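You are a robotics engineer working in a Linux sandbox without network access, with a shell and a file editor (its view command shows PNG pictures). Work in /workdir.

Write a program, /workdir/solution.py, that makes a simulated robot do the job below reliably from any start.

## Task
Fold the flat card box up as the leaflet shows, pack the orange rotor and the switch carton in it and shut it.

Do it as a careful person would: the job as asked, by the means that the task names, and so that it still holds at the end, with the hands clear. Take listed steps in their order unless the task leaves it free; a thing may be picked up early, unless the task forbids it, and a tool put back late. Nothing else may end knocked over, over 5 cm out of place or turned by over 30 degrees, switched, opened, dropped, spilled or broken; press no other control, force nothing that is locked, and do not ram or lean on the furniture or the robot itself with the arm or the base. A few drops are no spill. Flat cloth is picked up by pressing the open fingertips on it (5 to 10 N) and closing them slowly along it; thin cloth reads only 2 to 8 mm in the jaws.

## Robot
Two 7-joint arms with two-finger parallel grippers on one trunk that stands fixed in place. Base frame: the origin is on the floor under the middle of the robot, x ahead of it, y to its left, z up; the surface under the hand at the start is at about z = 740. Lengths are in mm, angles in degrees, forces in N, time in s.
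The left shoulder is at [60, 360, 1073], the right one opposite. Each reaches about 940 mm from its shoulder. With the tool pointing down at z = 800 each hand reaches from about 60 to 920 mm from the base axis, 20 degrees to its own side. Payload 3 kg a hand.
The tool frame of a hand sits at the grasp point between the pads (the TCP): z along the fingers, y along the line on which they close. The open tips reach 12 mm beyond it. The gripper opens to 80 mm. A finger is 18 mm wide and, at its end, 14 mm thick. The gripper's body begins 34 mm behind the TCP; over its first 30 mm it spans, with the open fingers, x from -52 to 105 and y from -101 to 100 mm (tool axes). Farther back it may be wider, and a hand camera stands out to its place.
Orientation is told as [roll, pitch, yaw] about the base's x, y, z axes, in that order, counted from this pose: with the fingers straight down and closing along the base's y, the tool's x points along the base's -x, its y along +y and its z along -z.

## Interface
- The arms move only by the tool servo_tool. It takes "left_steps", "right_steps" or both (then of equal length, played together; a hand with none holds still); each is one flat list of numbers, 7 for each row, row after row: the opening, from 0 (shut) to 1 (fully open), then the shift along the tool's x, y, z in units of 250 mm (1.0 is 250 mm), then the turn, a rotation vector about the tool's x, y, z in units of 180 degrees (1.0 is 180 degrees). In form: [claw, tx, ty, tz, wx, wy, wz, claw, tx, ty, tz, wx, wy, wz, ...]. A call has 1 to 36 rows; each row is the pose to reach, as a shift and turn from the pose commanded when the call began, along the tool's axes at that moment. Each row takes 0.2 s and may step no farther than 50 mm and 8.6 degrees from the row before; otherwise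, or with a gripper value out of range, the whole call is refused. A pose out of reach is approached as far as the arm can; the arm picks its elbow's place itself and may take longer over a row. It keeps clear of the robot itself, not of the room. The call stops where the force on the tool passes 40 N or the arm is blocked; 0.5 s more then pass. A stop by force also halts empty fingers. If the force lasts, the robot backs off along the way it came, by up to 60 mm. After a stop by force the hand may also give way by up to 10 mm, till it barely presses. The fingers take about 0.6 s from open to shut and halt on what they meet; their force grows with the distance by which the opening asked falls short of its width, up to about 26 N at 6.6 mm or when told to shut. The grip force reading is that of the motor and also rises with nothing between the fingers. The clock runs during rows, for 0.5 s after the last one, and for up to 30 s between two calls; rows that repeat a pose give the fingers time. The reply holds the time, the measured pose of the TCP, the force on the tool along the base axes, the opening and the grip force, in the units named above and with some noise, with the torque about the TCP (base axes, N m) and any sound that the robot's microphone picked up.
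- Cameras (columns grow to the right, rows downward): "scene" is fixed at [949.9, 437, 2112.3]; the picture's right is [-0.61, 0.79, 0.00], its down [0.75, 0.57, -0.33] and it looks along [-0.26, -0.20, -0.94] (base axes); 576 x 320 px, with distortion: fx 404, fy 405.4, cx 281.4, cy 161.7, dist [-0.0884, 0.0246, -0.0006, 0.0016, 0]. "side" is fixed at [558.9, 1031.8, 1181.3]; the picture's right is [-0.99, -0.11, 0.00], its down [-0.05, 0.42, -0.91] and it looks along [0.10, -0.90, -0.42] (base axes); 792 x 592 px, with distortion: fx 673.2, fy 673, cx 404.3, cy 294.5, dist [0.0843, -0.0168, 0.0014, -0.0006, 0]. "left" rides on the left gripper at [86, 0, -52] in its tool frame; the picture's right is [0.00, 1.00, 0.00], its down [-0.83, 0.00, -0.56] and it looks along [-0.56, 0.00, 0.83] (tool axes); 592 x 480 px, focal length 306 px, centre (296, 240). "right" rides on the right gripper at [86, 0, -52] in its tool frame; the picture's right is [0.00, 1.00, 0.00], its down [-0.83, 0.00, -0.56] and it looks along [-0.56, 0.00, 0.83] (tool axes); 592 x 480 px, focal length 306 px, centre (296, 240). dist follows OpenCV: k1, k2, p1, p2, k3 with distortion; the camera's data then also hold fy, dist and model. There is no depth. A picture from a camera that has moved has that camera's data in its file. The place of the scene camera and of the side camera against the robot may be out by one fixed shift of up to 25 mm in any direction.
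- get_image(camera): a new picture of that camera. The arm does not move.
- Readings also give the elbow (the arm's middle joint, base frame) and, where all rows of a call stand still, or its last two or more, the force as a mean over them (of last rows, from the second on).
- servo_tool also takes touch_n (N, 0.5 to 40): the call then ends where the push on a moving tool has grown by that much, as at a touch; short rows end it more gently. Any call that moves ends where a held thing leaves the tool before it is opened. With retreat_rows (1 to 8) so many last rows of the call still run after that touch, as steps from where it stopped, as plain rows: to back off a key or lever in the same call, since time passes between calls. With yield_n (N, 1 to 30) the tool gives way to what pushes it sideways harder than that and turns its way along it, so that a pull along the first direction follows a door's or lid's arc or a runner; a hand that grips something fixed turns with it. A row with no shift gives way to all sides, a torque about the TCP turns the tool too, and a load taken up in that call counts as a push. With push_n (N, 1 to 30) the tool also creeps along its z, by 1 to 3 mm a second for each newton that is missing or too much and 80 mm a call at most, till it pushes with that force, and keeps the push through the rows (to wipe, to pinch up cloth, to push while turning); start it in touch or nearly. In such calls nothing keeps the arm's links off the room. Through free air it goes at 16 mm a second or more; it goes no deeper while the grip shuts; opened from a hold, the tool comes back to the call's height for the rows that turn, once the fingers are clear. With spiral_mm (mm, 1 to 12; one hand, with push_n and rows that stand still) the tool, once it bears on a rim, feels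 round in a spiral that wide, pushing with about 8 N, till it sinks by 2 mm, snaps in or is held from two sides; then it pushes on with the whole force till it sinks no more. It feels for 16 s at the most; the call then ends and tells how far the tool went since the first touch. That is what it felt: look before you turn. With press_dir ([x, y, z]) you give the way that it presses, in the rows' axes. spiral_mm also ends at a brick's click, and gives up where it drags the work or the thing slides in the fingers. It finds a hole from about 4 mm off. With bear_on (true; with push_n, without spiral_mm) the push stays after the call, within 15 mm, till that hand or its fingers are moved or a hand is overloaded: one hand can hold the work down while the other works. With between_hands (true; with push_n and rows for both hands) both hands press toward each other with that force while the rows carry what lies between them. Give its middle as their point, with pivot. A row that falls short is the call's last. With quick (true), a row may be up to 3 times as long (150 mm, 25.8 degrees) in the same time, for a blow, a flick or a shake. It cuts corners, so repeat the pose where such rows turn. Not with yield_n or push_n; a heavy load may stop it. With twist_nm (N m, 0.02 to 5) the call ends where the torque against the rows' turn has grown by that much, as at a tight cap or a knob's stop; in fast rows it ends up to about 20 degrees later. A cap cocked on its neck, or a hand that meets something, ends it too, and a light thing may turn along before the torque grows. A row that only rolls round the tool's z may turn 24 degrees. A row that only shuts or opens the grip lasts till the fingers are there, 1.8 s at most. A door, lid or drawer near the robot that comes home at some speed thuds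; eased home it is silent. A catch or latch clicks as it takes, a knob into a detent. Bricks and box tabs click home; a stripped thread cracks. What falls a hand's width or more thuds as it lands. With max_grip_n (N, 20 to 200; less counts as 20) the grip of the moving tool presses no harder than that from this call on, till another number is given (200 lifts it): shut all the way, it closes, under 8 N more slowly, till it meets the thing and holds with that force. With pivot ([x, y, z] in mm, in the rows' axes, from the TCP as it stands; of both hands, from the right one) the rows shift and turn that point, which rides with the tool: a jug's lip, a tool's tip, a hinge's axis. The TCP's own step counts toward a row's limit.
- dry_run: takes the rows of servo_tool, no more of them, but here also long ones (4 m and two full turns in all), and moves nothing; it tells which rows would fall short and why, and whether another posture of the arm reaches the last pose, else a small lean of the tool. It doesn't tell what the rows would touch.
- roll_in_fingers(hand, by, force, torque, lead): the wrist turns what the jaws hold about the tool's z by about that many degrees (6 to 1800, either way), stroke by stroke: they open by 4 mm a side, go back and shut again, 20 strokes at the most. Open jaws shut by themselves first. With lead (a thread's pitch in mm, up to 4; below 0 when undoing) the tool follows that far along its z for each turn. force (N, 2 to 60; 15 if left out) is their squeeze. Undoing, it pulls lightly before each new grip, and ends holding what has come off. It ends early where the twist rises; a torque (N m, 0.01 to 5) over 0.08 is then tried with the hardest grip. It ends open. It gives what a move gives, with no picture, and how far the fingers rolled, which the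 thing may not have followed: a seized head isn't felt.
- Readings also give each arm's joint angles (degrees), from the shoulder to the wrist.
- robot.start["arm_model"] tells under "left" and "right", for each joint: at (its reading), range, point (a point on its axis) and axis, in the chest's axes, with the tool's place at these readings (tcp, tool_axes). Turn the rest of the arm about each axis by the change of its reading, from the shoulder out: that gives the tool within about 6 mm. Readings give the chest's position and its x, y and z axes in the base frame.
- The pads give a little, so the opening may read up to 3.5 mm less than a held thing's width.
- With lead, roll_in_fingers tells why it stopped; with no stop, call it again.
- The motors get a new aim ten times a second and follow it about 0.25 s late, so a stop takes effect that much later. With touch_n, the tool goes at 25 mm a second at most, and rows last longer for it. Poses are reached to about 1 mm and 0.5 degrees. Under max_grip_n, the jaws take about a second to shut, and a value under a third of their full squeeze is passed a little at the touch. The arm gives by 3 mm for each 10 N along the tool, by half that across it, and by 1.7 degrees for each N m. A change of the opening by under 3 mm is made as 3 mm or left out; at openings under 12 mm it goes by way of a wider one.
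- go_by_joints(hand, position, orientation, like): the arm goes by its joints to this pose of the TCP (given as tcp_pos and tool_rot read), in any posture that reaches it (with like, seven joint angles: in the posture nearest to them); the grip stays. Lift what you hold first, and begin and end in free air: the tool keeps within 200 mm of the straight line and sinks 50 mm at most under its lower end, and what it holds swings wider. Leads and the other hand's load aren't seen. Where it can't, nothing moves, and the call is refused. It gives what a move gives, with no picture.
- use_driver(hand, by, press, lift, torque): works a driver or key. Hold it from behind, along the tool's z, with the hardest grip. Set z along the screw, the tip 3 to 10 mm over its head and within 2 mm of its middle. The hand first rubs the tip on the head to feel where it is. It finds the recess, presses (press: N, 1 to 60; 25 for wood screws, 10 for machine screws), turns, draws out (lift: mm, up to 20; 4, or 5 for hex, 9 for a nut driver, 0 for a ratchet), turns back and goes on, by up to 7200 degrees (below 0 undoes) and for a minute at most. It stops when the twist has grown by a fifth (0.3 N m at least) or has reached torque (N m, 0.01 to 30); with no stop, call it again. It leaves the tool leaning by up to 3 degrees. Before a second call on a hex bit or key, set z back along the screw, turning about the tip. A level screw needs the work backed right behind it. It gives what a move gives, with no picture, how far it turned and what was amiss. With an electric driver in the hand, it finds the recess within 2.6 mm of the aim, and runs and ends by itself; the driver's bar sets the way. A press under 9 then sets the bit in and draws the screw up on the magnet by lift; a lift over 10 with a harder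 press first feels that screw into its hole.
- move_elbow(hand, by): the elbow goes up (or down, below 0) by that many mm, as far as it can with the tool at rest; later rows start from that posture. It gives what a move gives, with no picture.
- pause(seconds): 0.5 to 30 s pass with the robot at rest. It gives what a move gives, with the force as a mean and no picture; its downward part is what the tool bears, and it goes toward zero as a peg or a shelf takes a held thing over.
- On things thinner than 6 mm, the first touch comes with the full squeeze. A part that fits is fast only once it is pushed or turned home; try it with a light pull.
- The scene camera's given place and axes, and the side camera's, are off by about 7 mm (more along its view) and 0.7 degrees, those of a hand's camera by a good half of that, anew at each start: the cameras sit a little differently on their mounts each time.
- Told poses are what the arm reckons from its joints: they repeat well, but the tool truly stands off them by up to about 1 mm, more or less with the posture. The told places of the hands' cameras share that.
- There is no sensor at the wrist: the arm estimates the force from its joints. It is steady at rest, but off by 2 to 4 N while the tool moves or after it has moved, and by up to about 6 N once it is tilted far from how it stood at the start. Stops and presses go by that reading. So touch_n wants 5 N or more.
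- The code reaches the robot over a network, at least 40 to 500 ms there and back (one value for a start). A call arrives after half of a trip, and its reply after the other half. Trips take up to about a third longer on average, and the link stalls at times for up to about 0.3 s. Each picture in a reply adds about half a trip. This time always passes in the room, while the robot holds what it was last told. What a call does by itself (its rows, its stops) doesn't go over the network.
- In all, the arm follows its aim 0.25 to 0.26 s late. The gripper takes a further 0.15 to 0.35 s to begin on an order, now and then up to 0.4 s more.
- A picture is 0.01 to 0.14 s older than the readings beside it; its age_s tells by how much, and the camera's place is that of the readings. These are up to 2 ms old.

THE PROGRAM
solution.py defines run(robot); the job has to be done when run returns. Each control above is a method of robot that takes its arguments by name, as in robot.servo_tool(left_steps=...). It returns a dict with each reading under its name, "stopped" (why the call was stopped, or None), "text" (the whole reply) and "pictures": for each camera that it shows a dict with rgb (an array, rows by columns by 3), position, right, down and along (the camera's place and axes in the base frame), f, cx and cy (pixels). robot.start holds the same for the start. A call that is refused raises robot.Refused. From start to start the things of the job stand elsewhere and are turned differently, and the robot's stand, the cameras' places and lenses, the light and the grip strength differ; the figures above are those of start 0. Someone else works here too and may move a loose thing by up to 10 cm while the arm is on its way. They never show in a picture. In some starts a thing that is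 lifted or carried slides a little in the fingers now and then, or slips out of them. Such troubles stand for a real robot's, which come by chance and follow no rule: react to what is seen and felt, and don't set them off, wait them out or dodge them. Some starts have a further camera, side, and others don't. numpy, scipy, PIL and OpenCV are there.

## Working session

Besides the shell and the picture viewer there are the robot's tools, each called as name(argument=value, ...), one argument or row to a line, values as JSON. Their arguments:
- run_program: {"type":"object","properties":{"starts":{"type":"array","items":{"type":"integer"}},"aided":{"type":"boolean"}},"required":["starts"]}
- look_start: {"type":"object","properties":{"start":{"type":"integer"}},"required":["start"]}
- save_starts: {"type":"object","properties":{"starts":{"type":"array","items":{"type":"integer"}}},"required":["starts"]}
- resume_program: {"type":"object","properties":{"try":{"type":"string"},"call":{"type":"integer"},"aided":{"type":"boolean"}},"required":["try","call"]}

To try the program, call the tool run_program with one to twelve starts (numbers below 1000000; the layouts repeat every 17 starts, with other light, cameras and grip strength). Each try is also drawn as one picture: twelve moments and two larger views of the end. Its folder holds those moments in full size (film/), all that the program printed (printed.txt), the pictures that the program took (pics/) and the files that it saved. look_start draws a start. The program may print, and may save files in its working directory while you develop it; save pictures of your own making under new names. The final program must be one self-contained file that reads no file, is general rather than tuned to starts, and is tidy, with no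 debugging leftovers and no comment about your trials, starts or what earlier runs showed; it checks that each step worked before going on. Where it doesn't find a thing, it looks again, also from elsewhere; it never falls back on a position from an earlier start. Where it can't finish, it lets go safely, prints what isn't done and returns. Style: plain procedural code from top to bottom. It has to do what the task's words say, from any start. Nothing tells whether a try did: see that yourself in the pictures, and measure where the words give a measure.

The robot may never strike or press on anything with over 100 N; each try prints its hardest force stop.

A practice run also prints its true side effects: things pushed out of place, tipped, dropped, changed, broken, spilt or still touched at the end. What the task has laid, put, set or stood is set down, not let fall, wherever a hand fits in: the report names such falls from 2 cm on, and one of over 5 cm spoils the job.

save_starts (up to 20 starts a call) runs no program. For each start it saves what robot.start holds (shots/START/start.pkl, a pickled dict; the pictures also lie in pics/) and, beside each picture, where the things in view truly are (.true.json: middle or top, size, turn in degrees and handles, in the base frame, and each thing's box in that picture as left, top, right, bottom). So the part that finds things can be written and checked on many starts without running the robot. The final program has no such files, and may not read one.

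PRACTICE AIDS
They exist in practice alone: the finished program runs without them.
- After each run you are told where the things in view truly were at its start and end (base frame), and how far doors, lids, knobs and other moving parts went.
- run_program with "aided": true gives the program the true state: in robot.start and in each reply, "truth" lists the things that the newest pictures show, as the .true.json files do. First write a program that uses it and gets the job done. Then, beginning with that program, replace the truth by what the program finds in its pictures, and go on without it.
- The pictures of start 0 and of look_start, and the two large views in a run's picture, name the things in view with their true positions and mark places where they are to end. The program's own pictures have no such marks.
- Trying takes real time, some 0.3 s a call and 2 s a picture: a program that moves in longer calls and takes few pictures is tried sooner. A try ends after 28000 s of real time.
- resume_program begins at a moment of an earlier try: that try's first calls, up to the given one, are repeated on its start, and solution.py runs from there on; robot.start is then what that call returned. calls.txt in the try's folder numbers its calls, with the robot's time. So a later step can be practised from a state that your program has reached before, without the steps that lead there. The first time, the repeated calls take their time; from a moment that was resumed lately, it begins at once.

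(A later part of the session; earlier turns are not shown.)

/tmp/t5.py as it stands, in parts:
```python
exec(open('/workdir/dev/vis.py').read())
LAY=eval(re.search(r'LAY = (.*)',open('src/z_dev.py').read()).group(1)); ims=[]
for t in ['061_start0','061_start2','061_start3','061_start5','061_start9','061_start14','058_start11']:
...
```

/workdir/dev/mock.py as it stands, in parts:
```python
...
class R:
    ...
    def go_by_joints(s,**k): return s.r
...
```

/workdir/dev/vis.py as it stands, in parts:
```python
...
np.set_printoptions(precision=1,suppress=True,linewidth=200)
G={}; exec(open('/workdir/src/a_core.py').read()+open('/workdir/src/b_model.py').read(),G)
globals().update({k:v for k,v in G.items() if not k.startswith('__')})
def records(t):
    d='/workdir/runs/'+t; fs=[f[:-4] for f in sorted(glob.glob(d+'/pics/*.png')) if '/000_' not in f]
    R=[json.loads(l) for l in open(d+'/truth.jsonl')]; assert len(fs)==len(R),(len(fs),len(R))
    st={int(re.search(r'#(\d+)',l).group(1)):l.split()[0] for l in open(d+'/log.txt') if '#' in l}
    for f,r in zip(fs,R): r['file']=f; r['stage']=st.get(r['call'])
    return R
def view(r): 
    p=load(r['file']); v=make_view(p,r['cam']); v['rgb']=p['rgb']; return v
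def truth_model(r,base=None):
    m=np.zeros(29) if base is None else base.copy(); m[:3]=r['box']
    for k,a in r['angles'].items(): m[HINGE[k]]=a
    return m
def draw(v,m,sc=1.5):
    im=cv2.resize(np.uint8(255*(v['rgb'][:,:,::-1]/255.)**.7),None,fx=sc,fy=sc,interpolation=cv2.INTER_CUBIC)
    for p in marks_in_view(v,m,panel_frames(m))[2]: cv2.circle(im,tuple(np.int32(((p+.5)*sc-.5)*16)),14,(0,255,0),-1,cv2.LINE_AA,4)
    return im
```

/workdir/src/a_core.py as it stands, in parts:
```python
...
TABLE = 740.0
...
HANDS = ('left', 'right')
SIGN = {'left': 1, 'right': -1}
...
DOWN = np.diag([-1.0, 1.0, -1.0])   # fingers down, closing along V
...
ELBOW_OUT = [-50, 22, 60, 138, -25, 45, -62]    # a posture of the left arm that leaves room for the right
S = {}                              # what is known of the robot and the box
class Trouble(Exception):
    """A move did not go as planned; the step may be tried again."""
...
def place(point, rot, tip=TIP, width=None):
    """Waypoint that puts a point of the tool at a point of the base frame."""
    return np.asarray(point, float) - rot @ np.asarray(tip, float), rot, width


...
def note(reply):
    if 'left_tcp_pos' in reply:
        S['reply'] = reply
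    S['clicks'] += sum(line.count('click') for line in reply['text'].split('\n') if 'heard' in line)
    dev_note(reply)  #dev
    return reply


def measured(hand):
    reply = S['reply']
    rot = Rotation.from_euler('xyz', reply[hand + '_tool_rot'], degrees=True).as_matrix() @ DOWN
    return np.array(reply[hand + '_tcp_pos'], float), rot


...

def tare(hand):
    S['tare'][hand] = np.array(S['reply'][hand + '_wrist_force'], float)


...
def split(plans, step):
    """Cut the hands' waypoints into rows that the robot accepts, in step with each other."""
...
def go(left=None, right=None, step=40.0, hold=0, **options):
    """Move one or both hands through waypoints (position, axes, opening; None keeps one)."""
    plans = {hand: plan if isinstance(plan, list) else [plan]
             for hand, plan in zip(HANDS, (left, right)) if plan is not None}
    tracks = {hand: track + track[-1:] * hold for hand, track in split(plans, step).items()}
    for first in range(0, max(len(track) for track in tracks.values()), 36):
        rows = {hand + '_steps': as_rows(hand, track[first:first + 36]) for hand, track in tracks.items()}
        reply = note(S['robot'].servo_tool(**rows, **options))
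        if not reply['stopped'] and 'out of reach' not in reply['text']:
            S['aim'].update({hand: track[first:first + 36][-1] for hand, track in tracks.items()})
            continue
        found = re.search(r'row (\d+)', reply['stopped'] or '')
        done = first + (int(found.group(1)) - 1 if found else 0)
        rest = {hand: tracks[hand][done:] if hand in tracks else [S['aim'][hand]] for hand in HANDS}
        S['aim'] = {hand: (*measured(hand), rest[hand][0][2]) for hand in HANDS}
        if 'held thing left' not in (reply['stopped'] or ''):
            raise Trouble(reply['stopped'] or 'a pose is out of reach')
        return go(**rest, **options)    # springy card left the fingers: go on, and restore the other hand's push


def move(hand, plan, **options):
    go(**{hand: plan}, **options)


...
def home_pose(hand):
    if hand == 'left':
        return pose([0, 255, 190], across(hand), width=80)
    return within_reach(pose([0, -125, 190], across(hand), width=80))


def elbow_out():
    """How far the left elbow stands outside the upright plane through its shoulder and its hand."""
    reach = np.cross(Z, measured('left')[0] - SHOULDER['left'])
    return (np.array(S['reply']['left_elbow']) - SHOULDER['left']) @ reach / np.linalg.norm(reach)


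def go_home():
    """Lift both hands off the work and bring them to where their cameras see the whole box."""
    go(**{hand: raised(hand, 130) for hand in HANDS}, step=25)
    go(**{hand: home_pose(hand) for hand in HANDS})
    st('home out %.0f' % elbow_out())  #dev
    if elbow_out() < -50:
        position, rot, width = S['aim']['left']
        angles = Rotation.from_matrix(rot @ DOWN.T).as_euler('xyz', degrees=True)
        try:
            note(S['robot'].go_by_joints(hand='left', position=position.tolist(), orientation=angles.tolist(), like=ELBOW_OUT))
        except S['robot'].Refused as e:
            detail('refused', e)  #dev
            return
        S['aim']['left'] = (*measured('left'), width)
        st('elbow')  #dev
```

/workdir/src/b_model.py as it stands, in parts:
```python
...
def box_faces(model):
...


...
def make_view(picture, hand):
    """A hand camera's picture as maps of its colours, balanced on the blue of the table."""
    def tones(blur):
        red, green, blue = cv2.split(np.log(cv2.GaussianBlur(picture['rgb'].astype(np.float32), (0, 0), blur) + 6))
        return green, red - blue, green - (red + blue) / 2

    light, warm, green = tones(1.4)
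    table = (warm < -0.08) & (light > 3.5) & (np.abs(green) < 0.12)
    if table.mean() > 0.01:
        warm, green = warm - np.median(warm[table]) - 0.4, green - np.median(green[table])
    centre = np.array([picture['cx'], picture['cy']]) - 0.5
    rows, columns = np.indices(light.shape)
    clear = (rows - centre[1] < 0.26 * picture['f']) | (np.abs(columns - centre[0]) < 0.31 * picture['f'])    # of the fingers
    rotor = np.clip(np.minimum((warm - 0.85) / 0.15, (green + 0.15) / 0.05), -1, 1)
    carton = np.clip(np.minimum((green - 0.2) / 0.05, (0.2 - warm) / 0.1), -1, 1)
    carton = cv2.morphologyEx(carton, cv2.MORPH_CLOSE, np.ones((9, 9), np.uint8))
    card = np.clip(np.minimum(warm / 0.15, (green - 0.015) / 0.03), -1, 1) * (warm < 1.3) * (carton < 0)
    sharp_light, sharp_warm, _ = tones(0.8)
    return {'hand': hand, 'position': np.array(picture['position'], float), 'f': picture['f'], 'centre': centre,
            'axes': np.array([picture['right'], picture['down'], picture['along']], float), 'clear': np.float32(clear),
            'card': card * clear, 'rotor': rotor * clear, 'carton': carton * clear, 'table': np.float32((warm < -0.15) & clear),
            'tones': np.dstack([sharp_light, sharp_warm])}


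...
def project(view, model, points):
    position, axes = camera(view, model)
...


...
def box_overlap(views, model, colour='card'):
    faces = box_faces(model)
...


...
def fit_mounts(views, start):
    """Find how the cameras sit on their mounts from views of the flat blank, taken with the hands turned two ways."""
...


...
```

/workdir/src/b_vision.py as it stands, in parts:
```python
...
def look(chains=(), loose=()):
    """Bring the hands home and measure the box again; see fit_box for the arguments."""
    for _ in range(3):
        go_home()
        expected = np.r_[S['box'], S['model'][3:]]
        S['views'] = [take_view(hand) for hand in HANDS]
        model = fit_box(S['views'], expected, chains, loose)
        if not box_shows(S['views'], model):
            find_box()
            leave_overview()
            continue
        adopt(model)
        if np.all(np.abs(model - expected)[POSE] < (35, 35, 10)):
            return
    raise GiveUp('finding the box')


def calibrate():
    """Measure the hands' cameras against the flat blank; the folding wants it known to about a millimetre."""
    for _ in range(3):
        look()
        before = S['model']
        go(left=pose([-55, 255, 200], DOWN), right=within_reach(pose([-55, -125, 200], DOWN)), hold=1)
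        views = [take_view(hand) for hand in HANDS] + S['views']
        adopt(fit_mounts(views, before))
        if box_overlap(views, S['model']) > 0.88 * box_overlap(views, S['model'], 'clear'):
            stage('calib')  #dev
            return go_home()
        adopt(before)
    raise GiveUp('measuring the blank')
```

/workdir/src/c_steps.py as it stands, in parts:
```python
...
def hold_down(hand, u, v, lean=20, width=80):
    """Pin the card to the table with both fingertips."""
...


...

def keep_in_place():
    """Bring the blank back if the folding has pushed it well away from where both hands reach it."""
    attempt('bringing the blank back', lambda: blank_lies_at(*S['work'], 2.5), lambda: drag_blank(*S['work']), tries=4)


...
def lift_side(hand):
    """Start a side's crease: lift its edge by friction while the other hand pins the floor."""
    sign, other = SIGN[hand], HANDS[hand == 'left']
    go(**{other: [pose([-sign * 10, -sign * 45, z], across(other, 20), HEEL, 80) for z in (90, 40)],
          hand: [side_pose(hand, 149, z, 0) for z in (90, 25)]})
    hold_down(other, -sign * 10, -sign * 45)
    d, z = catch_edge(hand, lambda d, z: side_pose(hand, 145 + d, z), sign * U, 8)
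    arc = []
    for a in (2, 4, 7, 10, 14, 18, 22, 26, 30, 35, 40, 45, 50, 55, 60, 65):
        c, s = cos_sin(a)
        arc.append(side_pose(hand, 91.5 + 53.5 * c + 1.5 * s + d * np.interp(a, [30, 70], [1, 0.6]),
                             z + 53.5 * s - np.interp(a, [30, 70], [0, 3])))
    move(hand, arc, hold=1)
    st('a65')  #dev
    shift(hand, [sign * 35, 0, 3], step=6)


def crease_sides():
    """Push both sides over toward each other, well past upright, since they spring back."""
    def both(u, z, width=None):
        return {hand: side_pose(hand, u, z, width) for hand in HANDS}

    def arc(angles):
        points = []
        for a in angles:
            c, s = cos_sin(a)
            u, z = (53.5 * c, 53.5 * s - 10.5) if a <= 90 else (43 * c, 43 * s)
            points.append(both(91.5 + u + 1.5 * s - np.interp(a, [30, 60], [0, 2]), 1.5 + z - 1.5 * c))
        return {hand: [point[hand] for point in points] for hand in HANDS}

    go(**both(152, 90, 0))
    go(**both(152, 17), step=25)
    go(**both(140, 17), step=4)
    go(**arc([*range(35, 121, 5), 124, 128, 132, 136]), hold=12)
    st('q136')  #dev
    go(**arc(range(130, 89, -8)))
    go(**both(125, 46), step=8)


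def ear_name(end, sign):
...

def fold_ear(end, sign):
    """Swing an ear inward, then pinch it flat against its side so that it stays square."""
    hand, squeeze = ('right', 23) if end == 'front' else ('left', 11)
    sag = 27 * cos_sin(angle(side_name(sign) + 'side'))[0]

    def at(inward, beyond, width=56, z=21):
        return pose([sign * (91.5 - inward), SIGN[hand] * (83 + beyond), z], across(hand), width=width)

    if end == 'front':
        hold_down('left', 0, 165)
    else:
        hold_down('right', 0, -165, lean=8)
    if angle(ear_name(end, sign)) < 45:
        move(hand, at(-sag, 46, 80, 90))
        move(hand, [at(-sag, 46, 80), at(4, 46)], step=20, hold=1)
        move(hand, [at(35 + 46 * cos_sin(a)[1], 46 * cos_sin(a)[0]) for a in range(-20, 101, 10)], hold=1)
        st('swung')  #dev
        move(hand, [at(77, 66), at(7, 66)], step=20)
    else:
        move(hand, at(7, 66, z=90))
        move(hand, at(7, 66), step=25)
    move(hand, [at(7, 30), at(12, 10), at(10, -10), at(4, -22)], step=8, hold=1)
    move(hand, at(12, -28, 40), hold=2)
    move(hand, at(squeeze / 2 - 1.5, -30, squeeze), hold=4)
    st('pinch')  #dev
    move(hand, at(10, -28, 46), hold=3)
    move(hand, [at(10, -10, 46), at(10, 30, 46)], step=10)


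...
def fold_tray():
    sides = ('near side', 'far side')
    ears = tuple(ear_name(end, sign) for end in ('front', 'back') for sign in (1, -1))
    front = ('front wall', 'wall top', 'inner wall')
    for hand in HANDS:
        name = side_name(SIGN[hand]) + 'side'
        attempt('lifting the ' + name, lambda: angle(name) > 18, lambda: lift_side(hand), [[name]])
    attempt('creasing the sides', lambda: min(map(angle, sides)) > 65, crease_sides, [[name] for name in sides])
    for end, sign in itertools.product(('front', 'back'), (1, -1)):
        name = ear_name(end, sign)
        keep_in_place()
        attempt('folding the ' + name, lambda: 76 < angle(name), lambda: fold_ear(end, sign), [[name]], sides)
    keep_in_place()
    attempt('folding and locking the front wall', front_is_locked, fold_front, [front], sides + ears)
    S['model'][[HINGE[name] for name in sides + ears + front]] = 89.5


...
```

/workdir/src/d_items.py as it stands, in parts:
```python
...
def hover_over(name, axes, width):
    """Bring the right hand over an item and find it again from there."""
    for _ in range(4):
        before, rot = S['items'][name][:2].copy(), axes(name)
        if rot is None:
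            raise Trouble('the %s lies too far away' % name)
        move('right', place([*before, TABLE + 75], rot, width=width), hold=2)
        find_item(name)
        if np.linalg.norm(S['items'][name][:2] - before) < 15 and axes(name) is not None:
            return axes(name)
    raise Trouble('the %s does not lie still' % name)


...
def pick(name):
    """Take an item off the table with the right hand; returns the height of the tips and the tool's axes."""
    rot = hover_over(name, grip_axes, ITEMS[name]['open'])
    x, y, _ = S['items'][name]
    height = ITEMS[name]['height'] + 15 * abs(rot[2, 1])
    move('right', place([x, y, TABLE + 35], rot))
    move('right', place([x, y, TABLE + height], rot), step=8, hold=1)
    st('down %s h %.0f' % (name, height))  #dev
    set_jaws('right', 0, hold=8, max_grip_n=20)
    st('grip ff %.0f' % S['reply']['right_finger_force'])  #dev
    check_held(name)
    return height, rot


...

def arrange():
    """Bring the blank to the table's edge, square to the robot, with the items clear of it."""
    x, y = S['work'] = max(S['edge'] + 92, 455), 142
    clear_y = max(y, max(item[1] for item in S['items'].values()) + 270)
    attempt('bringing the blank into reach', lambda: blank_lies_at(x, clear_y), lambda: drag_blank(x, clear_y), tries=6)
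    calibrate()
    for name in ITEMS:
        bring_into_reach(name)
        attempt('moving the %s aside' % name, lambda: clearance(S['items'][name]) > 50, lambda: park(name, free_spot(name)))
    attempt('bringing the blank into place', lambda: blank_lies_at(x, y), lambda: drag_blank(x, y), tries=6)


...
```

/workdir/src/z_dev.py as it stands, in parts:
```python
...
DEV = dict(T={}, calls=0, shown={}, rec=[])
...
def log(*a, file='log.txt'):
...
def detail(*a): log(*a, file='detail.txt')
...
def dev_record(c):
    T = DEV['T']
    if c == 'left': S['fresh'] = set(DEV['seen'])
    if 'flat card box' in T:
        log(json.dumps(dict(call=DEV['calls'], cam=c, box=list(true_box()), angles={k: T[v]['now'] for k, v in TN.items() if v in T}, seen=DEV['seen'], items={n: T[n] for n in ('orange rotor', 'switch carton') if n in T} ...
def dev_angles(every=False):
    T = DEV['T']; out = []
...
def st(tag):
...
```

```bash
cd /workdir; dev/L 064
```

```text
# 064_start21
surve #4 t=3 box 606 78 -17.4 e 0.7 3.7 -0.5 rotor 825 -149 77 carton 592 -192 157 edge 400
bringblankintoreach #19 t=29 box 502 147 -2.7 e 1.1 2.8 -0.8 
bringblankintoreach #32 t=44 box 494 141 -0.4 e 0.4 2.1 -0.8 
GIVEUP measuring the blank
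# 064_start23
surve #4 t=2 box 700 204 0.0 e 3.6 0.4 -1.0 rotor 758 -108 110 carton 606 -72 79 edge 504
bringblankintoreach #18 t=26 box 599 200 1.9 e -4.1 0.3 0.0 
calib #25 t=32 box 603 199 1.6 e -0.3 -0.5 -0.3 
movincartoaside #44 t=59 box 603 199 1.6 e -0.3 -0.4 -0.3 rotor 758 -108 110 carton 635 -167 78
bringblankintoplace #57 t=76 box 599 143 0.5 e -0.7 -0.3 -0.3 
liftifarside #77 t=106 box 597 143 1.0 e -0.6 -0.8 -0.2 Fs=29/30 
liftinearside #97 t=137 box 600 145 1.2 e -0.7 -0.8 -0.3 Ns=29/29 
creassides #107 t=159 box 599 145 1.8 e -0.7 -0.5 -0.2 Ns=74/75 Fs=74/74 
foldifarfrontear #125 t=190 box 599 145 1.7 e -0.4 -0.6 -0.3 FF=81/81 
foldinearfrontear #143 t=220 box 600 145 2.0 e -0.5 -0.4 -0.3 NF=85/85 
foldifarbackear #161 t=250 box 600 145 2.0 e -0.8 -0.4 -0.3 FB=87/87 
foldinearbackear #180 t=282 box 601 145 1.6 e -0.5 -0.4 -0.3 NB=89/89 
foldiandlockifrontwall #230 t=374 box 603 147 1.5 e -0.4 -0.4 -0.3 Ns=88/89 Fs=88/89 NF=84/90 FF=84/90 fw=88/90 wt=82/82 iw=107/98 
sliditraywithireach #239 t=392 box 596 91 -0.1 e -0.3 -1.0 -0.3 NF=90/90 FF=90/90 wt=90/82 iw=90/98 
foldifarwing #265 t=435 box 597 92 0.4 e -0.7 -1.0 -0.2 Fw=90/92 
foldinearwing #292 t=481 box 597 93 -0.1 e -0.4 -0.9 -0.3 Nw=90/92 
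foldiflap #328 t=541 box 597 93 -0.1 e -0.1 -1.4 -0.2 flap=55/58 
raisibackwall #345 t=572 box 597 93 -0.1 e -0.5 -1.5 -0.4 bw=25/25 flap=47/50 
packicarto #362 t=598 box 594 93 -0.7 e -0.2 -1.0 -0.4 rotor 166 -207 108 carton -42 0 92 
packirotor #379 t=626 box 594 93 -0.7 e -0.4 -0.6 -0.4 rotor 35 25 0 carton -42 1 90 
shuttlid #410 t=688 box 594 88 -0.9 e -0.7 -1.5 -0.3 bw=87/88 lid=92/94 flap=65/86 
# 064_start24
surve #4 t=3 box 678 102 0.0 e 7.8 1.6 -0.6 rotor 852 -263 90 carton 690 -198 101 edge 508
bringblankintoreach #18 t=30 box 604 133 1.2 e 1.6 -9.0 0.0 
calib #25 t=37 box 603 142 1.0 e 1.3 -0.3 -0.2 
liftifarside #46 t=72 box 603 142 1.3 e 1.1 -0.4 -0.4 Fs=29/30 
liftinearside #64 t=102 box 604 143 1.4 e 1.0 -0.1 -0.2 Ns=27/29 
creassides #74 t=124 box 603 143 2.5 e 0.7 -0.4 -0.3 Ns=75/76 Fs=74/75 
foldifarfrontear #92 t=159 box 603 143 2.5 e 0.9 -0.6 -0.2 FF=83/83 
foldinearfrontear #110 t=190 box 604 143 2.6 e 0.6 -0.4 -0.2 NF=83/83 
foldifarbackear #129 t=223 box 603 144 2.8 e 0.8 -0.4 -0.3 FB=89/89 
foldinearbackear #148 t=257 box 606 144 2.1 e 0.8 -0.7 -0.2 NB=91/93 
foldiandlockifrontwall #206 t=371 box 608 147 1.6 e 0.9 -0.6 -0.2 Ns=88/89 Fs=89/89 NF=84/90 FF=85/90 fw=89/90 wt=61/82 iw=113/97 
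sliditraywithireach #215 t=391 box 600 87 -0.1 e 0.6 -0.6 -0.3 NF=90/90 FF=90/90 wt=90/82 iw=90/97 
foldifarwing #242 t=438 box 601 88 0.4 e 0.2 -0.7 -0.3 Fw=91/92 
foldinearwing #269 t=484 box 602 88 -0.2 e 0.6 -1.2 -0.3 Nw=91/91 
foldiflap #303 t=545 box 602 87 -0.2 e 0.5 -1.4 -0.1 flap=54/57 
raisibackwall #319 t=577 box 603 86 -0.2 e 0.5 -1.9 -0.2 bw=25/25 flap=53/50 
packicarto #336 t=606 box 600 86 -0.5 e 0.7 -1.4 -0.2 carton -41 3 90 
packirotor #353 t=637 box 600 87 -0.6 e 0.4 -0.9 -0.3 rotor 35 29 88 carton -41 4 90 
shuttlid #383 t=701 box 599 83 -0.8 e 0.1 1.1 -0.2 bw=91/88 lid=89/93 flap=68/86 
# 064_start25
surve #4 t=2 box 574 188 1.2 e 3.6 1.4 -1.0 rotor 776 -153 109 carton 543 -173 62 edge 352
bringblankintoreach #19 t=28 box 454 138 0.5 e -0.9 -1.5 0.1 
calib #26 t=35 box 455 140 0.7 e -0.2 0.6 0.2 
liftifarside #48 t=71 box 453 140 1.2 e -0.6 0.8 0.2 Fs=28/30 
liftinearside #66 t=100 box 454 141 1.4 e -0.4 0.6 0.2 Ns=29/29 
creassides #76 t=122 box 453 141 2.1 e -0.4 0.5 0.2 Ns=75/76 Fs=74/75 
foldifarfrontear #93 t=153 box 453 141 2.0 e -0.1 0.4 0.1 FF=85/85 
foldinearfrontear #110 t=183 box 453 142 2.2 e -0.2 0.4 0.2 NF=81/81 
foldifarbackear #128 t=214 box 451 143 2.8 e -0.2 0.7 0.3 FB=88/89 
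foldinearbackear #146 t=245 box 453 143 2.1 e -0.4 0.8 0.2 NB=91/91 
foldiandlockifrontwall #196 t=340 box 453 147 2.3 e -0.5 0.6 0.2 Ns=88/89 Fs=88/89 NF=83/90 FF=83/90 fw=87/90 wt=98/81 iw=90/98 
foldifarwing #222 t=390 box 455 148 3.0 e -0.4 0.3 0.3 NF=90/90 FF=90/90 wt=90/81 Fw=88/90 
TROUBLE folding the near wing a pose is out of reach
foldinearwing #237 t=415 box 453 149 3.2 e -0.5 0.2 0.3 
TROUBLE folding the near wing a pose is out of reach
GIVEUP stopped in row 3 (right hand): the force on the tool passed its limit at 50 N (the readings are from after the stop); the commanded pose is now the measured one
```

```bash
cd /workdir; cat > /tmp/c1.py <<'EOF'
exec(open('/workdir/dev/vis.py').read())
R=records('064_start21'); print([(r['call'],r['cam']) for r in R])
rs=R[6:10]; vs=[view(r) for r in rs]
m=truth_model(rs[0]); S['model']=m
f=fit_mounts(vs,m); print(f[:3]-m[:3],f[17:])
for v in vs: print(box_overlap([v],f)/box_overlap([v],f,'clear'))
ims=[draw(v,f,1) for v in vs]; ms=[cv2.cvtColor(np.uint8((v['card']+1)*127),cv2.COLOR_GRAY2BGR) for v in vs]
cv2.imwrite('dev/m.png',cv2.resize(np.vstack([np.hstack(ims),np.hstack(ms)]),None,fx=.7,fy=.7,interpolation=cv2.INTER_AREA))
EOF
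python3 /tmp/c1.py; dev/D 064_start25 196 250 170
```

```text
[(3, 'left'), (4, 'right'), (18, 'left'), (19, 'right'), (31, 'left'), (32, 'right'), (35, 'left'), (36, 'right'), (38, 'left'), (39, 'right'), (42, 'left'), (43, 'right'), (45, 'left'), (46, 'right'), (49, 'left'), (50, 'right'), (52, 'left'), (53, 'right')]
[ 0.   0.7 -0.3] [-3.4  1.4  3.4 -0.1  0.2 -0.2  0.1  5.3  2.8 -0.3  0.2  0.1]
0.9092793704612651
0.8992036203183327
0.8158262840041018
0.895477563840742
== foldiandlockifrontwall #196 box 453 147 2.3 e -0.5 0.6 0.2 Ns=88/89 Fs=88/89 NF=83/90 FF=83/90 fw=87/90 wt=98/81 iw=90/98 
hold #203 L 0 339 130.4 F 0 -2 1 R -1 171 5.5 F -5 -6 19 w50 sw0/20 | 1 0 y2 
 table 0.4 sag -0.6 #208 L 150 261 3.6 F 1 -2 2 R -1 172 5.4 F -5 -5 18 w50 sw7/20 | 1 0 y2 
 creep d-1 z-1.0 #209 L 146 263 3.7 F 8 1 0 R -1 172 5.4 F -5 -4 19 w50 sw7/20 | 2 1 y2 
 creep d-4 z-1.0 #210 L 145 264 4.3 F 10 2 0 R -2 172 5.3 F -6 -3 19 w50 sw7/20 | 2 1 y3 
a30 #211 L 138 264 26.1 F 8 4 -1 R -2 172 5.3 F -6 -3 19 w50 sw6/20 | 2 1 y3 Fw=30
top #215 L 64 261 12.7 F 1 -2 4 R -2 173 5.3 F -6 -2 18 w50 sw7/20 | 2 1 y3 Fw=169
home out -21 #220 sw-4/5 | 2 1 y3 Fw=90
== foldifarwing #222 box 455 148 3.0 e -0.4 0.3 0.3 NF=90/90 FF=90/90 wt=90/81 Fw=88/90 
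hold #230 L 0 339 130.8 F 0 0 1 R -1 171 5.4 F -4 -7 19 w50 sw0/21 | 0 0 y3 
 >> left hand out of reach, approached as far as the arm can: row 5 (row 5: joint 4 at its end (1 is at the shoulder); short by 4.0 mm and 0.0 degrees)
trouble #231 L -144 263 95.1 F 0 0 1 R 0 172 5.6 F -3 -5 19 w50 sw-42/21 | 1 1 y3 
home out -294 #234 sw-67/6 | -1 0 y3 
elbow #235 sw-7/6 | -1 0 y3 
== foldinearwing #237 box 453 149 3.2 e -0.5 0.2 0.3 
hold #242 L -2 339 130.6 F 0 -1 2 R -1 171 5.4 F -5 -9 28 w50 sw-0/21 | 1 0 y3 
 >> left hand out of reach, approached as far as the arm can: row 5 (row 5: joint 4 at its end (1 is at the shoulder); short by 6.0 mm and 0.0 degrees)
trouble #243 L -144 263 94.7 F 0 -1 1 R -1 171 5.4 F -5 -7 27 w50 sw-50/21 | 1 1 y3 
 >> stopped in row 3 (right hand): the force on the tool passed its limit at 50 N 
```

View /workdir/dev/m.png

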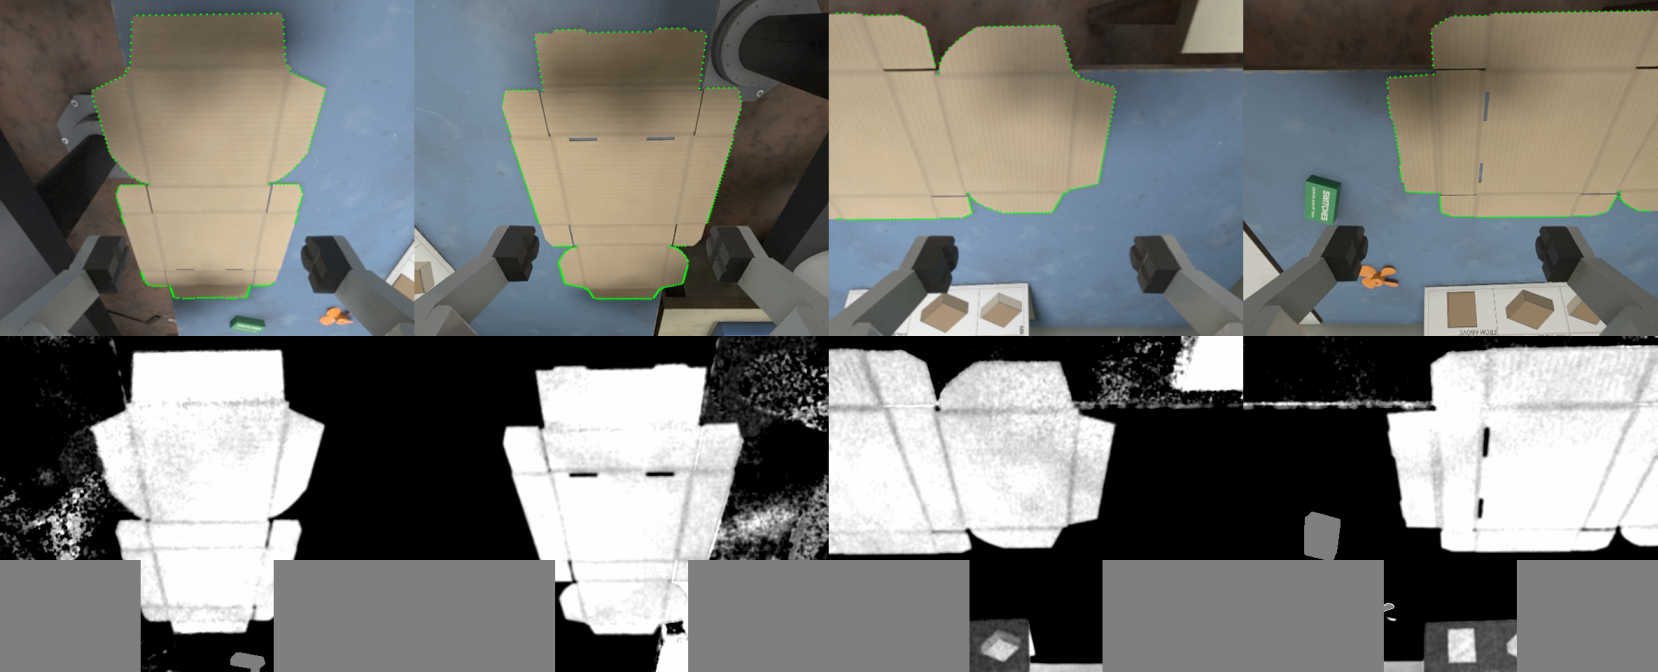

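```bash
cd /workdir; cat > /tmp/c2.py <<'EOF'
exec(open('/workdir/dev/vis.py').read())
import os
def tones(rgb):
    red, green, blue = cv2.split(np.log(cv2.GaussianBlur(rgb.astype(np.float32), (0, 0), 1.4) + 6))
    return green, red - blue, green - (red + blue) / 2
for t in sorted(glob.glob('runs/06[14]_*'))+['runs/058_start11']:
    t=t[5:]; R=records(t); out=t
    rs=R[1:3] if not t.startswith('064') else R[0:2]
    for r in rs:
        v=view(r); m=truth_model(r); mask=np.zeros(v['clear'].shape,np.uint8)
        for f in box_faces(m): cv2.fillPoly(mask,[np.int32(project(v,m,f))],1)
        mask=cv2.erode(mask,np.ones((11,11)))*v['clear']>0
        l,w,g=tones(v['rgb']); tb=(w<-0.08)&(l>3.5)&(abs(g)<.12)
        if mask.sum()<100: continue
        out+=' | tbl w%.2f g%.3f card w%.2f g%.3f sd%.3f'%(np.median(w[tb]),np.median(g[tb]),np.median(w[mask])-np.median(w[tb])-.4,np.median(g[mask])-np.median(g[tb]),g[mask].std())
    print(out)
for d in sorted(glob.glob('shots/*')):
    out=d
    for f in glob.glob(d+'/pics/*left.png')+glob.glob(d+'/pics/*right.png'):
        l,w,g=tones(cv2.imread(f)[:,:,::-1]); tb=(w<-0.08)&(l>3.5)&(abs(g)<.12)
        if tb.mean()<.01: continue
        w=w-np.median(w[tb])-.4; gt=np.median(g[tb]); g=g-gt; c=(w>.3)&(w<.7)&(l>4.5)
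        out+=' | g%.3f card n%d g%.3f'%(gt,c.sum(),np.median(g[c]) if c.any() else 0)
    print(out)
EOF
python3 /tmp/c2.py
```

```text
061_start0 | tbl w-0.44 g0.028 card w0.46 g0.043 sd0.006 | tbl w-0.37 g0.009 card w0.40 g0.050 sd0.006
061_start14 | tbl w-0.26 g0.044 card w0.45 g0.048 sd0.011 | tbl w-0.34 g0.049 card w0.41 g0.047 sd0.011
061_start2 | tbl w-0.37 g0.026 card w0.44 g0.045 sd0.006 | tbl w-0.29 g0.027 card w0.42 g0.049 sd0.007
061_start3 | tbl w-0.18 g0.025 card w0.42 g0.048 sd0.008 | tbl w-0.15 g0.010 card w0.42 g0.050 sd0.007
061_start5 | tbl w-0.33 g-0.001 card w0.40 g0.039 sd0.007 | tbl w-0.42 g0.012 card w0.41 g0.042 sd0.008
061_start9 | tbl w-0.48 g0.011 card w0.42 g0.035 sd0.005 | tbl w-0.44 g0.007 card w0.44 g0.038 sd0.006
064_start21 | tbl w-0.46 g0.008 card w0.43 g0.044 sd0.007 | tbl w-0.34 g0.022 card w0.38 g0.052 sd0.007
064_start23 | tbl w-0.36 g0.006 card w0.43 g0.044 sd0.007 | tbl w-0.37 g0.014 card w0.42 g0.048 sd0.007
064_start24 | tbl w-0.34 g0.039 card w0.43 g0.042 sd0.012 | tbl w-0.27 g0.021 card w0.39 g0.051 sd0.008
064_start25 | tbl w-0.34 g0.043 card w0.45 g0.046 sd0.012 | tbl w-0.32 g0.038 card w0.40 g0.052 sd0.008
058_start11 | tbl w-0.40 g0.026 card w0.44 g0.046 sd0.009 | tbl w-0.35 g0.030 card w0.40 g0.052 sd0.006
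shots/0 | g0.029 card n80653 g0.042 | g0.006 card n32849 g0.051
shots/1 | g0.043 card n68842 g0.044 | g0.038 card n34022 g0.047
shots/10 | g0.006 card n85278 g0.039 | g0.012 card n32304 g0.042
shots/11 | g0.027 card n101173 g0.045 | g0.027 card n46474 g0.056
shots/12 | g0.029 card n50637 g0.051 | g0.003 card n32838 g0.059
shots/13 | g0.008 card n63945 g0.040 | g-0.003 card n44437 g0.046
shots/14 | g0.047 card n59622 g0.041 | g0.045 card n9472 g0.050
shots/15 | g0.022 card n90075 g0.044 | g0.013 card n37397 g0.047
shots/16 | g0.039 card n96015 g0.042 | g0.028 card n25486 g0.043
shots/2 | g0.026 card n68992 g0.046 | g0.023 card n26868 g0.053
shots/3 | g0.025 card n56210 g0.046 | g0.009 card n26759 g0.048
shots/4 | g0.039 card n86223 g0.035 | g0.020 card n52374 g0.043
shots/5 | g-0.001 card n41484 g0.039 | g0.012 card n23545 g0.042
shots/6 | g0.017 card n51058 g0.042 | g0.023 card n47670 g0.051
shots/7 | g0.030 card n105423 g0.041 | g0.017 card n32044 g0.048
shots/8 | g0.008 card n98788 g0.047 | g0.003 card n20129 g-0.250
shots/9 | g0.011 card n86304 g0.039 | g0.004 card n45885 g0.043
```

```bash
cd /workdir; ls runs/064_start25; sed -n '228,247p' runs/064_start25/calls.txt | cut -c1-260; grep -h -A0 "out of reach" runs/*/detail.txt runs/*/printed.txt | cut -c1-330 | sort | uniq | head -12
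```

```text
calls.txt
detail.txt
film
film.png
log.txt
pics
printed.txt
solution.py
states.txt
truth.jsonl
228 401.1 s servo_tool
229 402.2 s servo_tool
230 403.2 s servo_tool
231 406.5 s servo_tool
232 408.2 s servo_tool
233 410.0 s servo_tool
234 412.2 s servo_tool
235 414.6 s go_by_joints
236 414.8 s get_image
237 415.0 s get_image
238 418.5 s servo_tool
239 419.9 s servo_tool
240 421.4 s servo_tool
241 423.0 s servo_tool
242 424.1 s servo_tool
243 426.6 s servo_tool
244 427.7 s servo_tool
245 429.3 s servo_tool
246 432.1 s servo_tool
   >> left hand out of reach, approached as far as the arm can: row 4 (row 4: joint 4 at its end (1 is at the shoulder); short by 6.0 mm and 0.0 degrees)
   >> left hand out of reach, approached as far as the arm can: row 5 (row 5: joint 4 at its end (1 is at the shoulder); short by 4.0 mm and 0.0 degrees)
   >> left hand out of reach, approached as far as the arm can: row 5 (row 5: joint 4 at its end (1 is at the shoulder); short by 6.0 mm and 0.0 degrees)
   >> left hand out of reach, approached as far as the arm can: row 6 (row 6: joint 4 at its end (1 is at the shoulder); short by 13.0 mm and 0.0 degrees)
   >> right hand out of reach, approached as far as the arm can: row 1 (row 1: the arm is stretched; short by 22.0 mm and 0.0 degrees)
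   >> right hand out of reach, approached as far as the arm can: row 1 (row 1: the arm is stretched; short by 3.0 mm and 0.0 degrees)
   >> right hand out of reach, approached as far as the arm can: row 1 (row 1: the arm is stretched; short by 4.0 mm and 0.0 degrees)
   >> right hand out of reach, approached as far as the arm can: row 5 (row 5: the arm is stretched; short by 5.0 mm and 1.0 degrees)
--
Not done: a pose is out of reach, and what follows it.
folding the near wing: a pose is out of reach
folding the wings: a pose is out of reach
```

```bash
cd /workdir; python3 - <<'EOF'
import re
def sub(f,a,b,n=1):
    s=open('src/'+f).read(); assert s.count(a)>=1,(f,a); open('src/'+f,'w').write(s.replace(a,b) if n==0 else s.replace(a,b,n))
sub('b_model.py',"""    table = (warm < -0.08) & (light > 3.5) & (np.abs(green) < 0.12)
    if table.mean() > 0.01:
""","""    bluish = (warm < -0.03) & (light > 3.5) & (np.abs(green) < 0.12)
    if bluish.mean() > 0.01:
        table = bluish & (warm < np.percentile(warm[bluish], 30) + 0.12)
""")
sub('b_model.py',"(green - 0.015) / 0.03","(green - 0.014) / 0.018")
sub('b_vision.py',"> 0.88 * box_overlap","> 0.8 * box_overlap")
sub('a_core.py',"""        if not reply['stopped'] and 'out of reach' not in reply['text']:
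            S['aim'].update({hand: track[first:first + 36][-1] for hand, track in tracks.items()})
            continue
        found = re.search(r'row (\\d+)', reply['stopped'] or '')
        done = first + (int(found.group(1)) - 1 if found else 0)
        rest = {hand: tracks[hand][done:] if hand in tracks else [S['aim'][hand]] for hand in HANDS}
        S['aim'] = {hand: (*measured(hand), rest[hand][0][2]) for hand in HANDS}
        if 'held thing left' not in (reply['stopped'] or ''):
            raise Trouble(reply['stopped'] or 'a pose is out of reach')
        return go(**rest, **options)    # springy card left the fingers: go on, and restore the other hand's push
""","""        if reply['stopped']:
            found = re.search(r'row (\\d+)', reply['stopped'])
            done = first + (int(found.group(1)) - 1 if found else 0)
            rest = {hand: tracks[hand][done:] if hand in tracks else [S['aim'][hand]] for hand in HANDS}
            S['aim'] = {hand: (*measured(hand), rest[hand][0][2]) for hand in HANDS}
            if 'held thing left' not in reply['stopped']:
                raise Trouble(reply['stopped'].split(' (the readings')[0])
            return go(**rest, **options)    # springy card left the fingers: go on, and restore the other hand's push
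        S['aim'].update({hand: track[first:first + 36][-1] for hand, track in tracks.items()})
        short = [hand for hand in tracks if hand + ' hand out of reach' in reply['text'] and is_off_aim(hand)]
        for hand in short:
            aim_at_measured(hand)
        if short:
            raise Trouble('a pose is out of reach')
""")
sub('a_core.py',"""def tare(hand):""","""def is_off_aim(hand):
    (position, rot), aim = measured(hand), S['aim'][hand]
    return np.linalg.norm(position - aim[0]) > 2.5 or np.abs(rot - aim[1]).max() > 0.025


def aim_at_measured(hand):
    S['aim'][hand] = (*measured(hand), S['aim'][hand][2])


def tare(hand):""")
sub('a_core.py',"""    go(**{hand: home_pose(hand) for hand in HANDS})
    st('home out %.0f' % elbow_out())  #dev
    if elbow_out() < -50:
        position, rot, width = S['aim']['left']
        angles = Rotation.from_matrix(rot @ DOWN.T).as_euler('xyz', degrees=True)
        try:
            note(S['robot'].go_by_joints(hand='left', position=position.tolist(), orientation=angles.tolist(), like=ELBOW_OUT))
        except S['robot'].Refused as e:
            detail('refused', e)  #dev
            return
        S['aim']['left'] = (*measured('left'), width)
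        st('elbow')  #dev
""","""    go(**{hand: home_pose(hand) for hand in HANDS}, hold=1)
    st('home out %.0f' % elbow_out())  #dev
    for hand in filter(is_off_aim, HANDS):
        log('offaim', hand, measured(hand)[0] - S['aim'][hand][0])  #dev
        aim_at_measured(hand)
    if elbow_out() < -50:
        position, rot, _ = S['aim']['left']
        angles = Rotation.from_matrix(rot @ DOWN.T).as_euler('xyz', degrees=True)
        try:
            note(S['robot'].go_by_joints(hand='left', position=position.tolist(), orientation=angles.tolist(), like=ELBOW_OUT))
        except S['robot'].Refused:
            log('refused elbow')  #dev
            return
        aim_at_measured('left')
        st('elbow')  #dev
""")
sub('b_vision.py',"""    for _ in range(3):
        go_home()
        expected""","""    for _ in range(4):
        try:
            go_home()
        except Trouble as trouble:
            print('lifting the hands: %s' % trouble)
            log('TROUBLE home', str(trouble)[:90])  #dev
            continue
        expected""")
sub('d_items.py',"""    x, y = S['work'] = max(S['edge'] + 92, 455), 142
""","""    x, y = S['work'] = work_place()
""")
sub('d_items.py','''def arrange():
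    """Bring the blank to the table's edge, square to the robot, with the items clear of it."""''','''def work_place():
    """Where both hands reach the blank, its near side either overhanging the table's edge or well inside it."""
    return (S['edge'] + 92 if S['edge'] > 400 else max(S['edge'] + 180, 510)), 142


def arrange():
    """Bring the blank to its place, square to the robot, with the items clear of it."""''')
sub('d_items.py',"move('right', place([x, y, TABLE + height], rot), step=8, hold=1)","move('right', place([x, y, TABLE + height], rot), step=5, hold=1, touch_n=10)")
sub('c_steps.py',"""    sign, other = SIGN[hand], HANDS[hand == 'left']
""","""    sign, other = SIGN[hand], HANDS[hand == 'left']
    keep_in_place()
""")
sub('c_steps.py',"""    go(**both(152, 90, 0))
""","""    keep_in_place()
    go(**both(152, 90, 0))
""")
sub('c_steps.py',"""    if end == 'front':
        hold_down('left', 0, 165)""","""    keep_in_place()
    if end == 'front':
        hold_down('left', 0, 165)""")
sub('c_steps.py',"""        name = ear_name(end, sign)
        keep_in_place()
""","""        name = ear_name(end, sign)
""")
sub('z_dev.py',"""'truth.jsonl')""","""'truth.jsonl')
    else: log(json.dumps(dict(call=DEV['calls'], cam=c, model=list(S['model']))), file='truth.jsonl')""")
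EOF
./mk vision; python3 /tmp/t5.py | cut -c1-150
```

```text
061_start0 [-1.   0.2  1.2] True  [-1.   3.6 -1. ] [ 0.9  2.1 -1. ] 504.0 (468, -255) 1.9s
061_start2 [-0.4  3.4 -0.4] True  [-2.   0.8  1. ] [ 1.8 -0.2  0. ] 452.0 (457, -250) 2.1s
061_start3 [-2.6  0.7 -0.5] True  [-0.  -1.1 -1. ] [-4.9 -1.2 -1. ] 500.0 (514, -196) 1.9s
061_start5 [4.3 1.1 1. ] True  [1.3 6.1 1. ] [5.4 0.8 0. ] 504.0 (510, -289) 1.9s
061_start9 [ 1.  -3.3 -0.1] True  [-1. -1.  1.] [ 2.6 -2.5  0. ] 504.0 (503, -345) 1.9s
061_start14 [-5.2 -3.7 -0.4] True  [ 0.1  1.6 -1. ] [8.7 3.6 1. ] 348.0 (360, -290) 1.7s
058_start11 [ 2.5  1.2 -0. ] True  [-3.1  2.5 -1. ] [-0.8  1.2  0. ] 356.0 (350, -310) 1.7s
c [ 1.8 -0.5  0. ]; r [ 0.6 -0.1  1. ]; r [-1.5  1.2  0. ]; c [-0.3  0.9  0. ]; c [-0.1  0.1  0. ]; r [-1.4  0.6  0. ]; r [-0.3  0.1  3. ]; r [0.6 0.5
```

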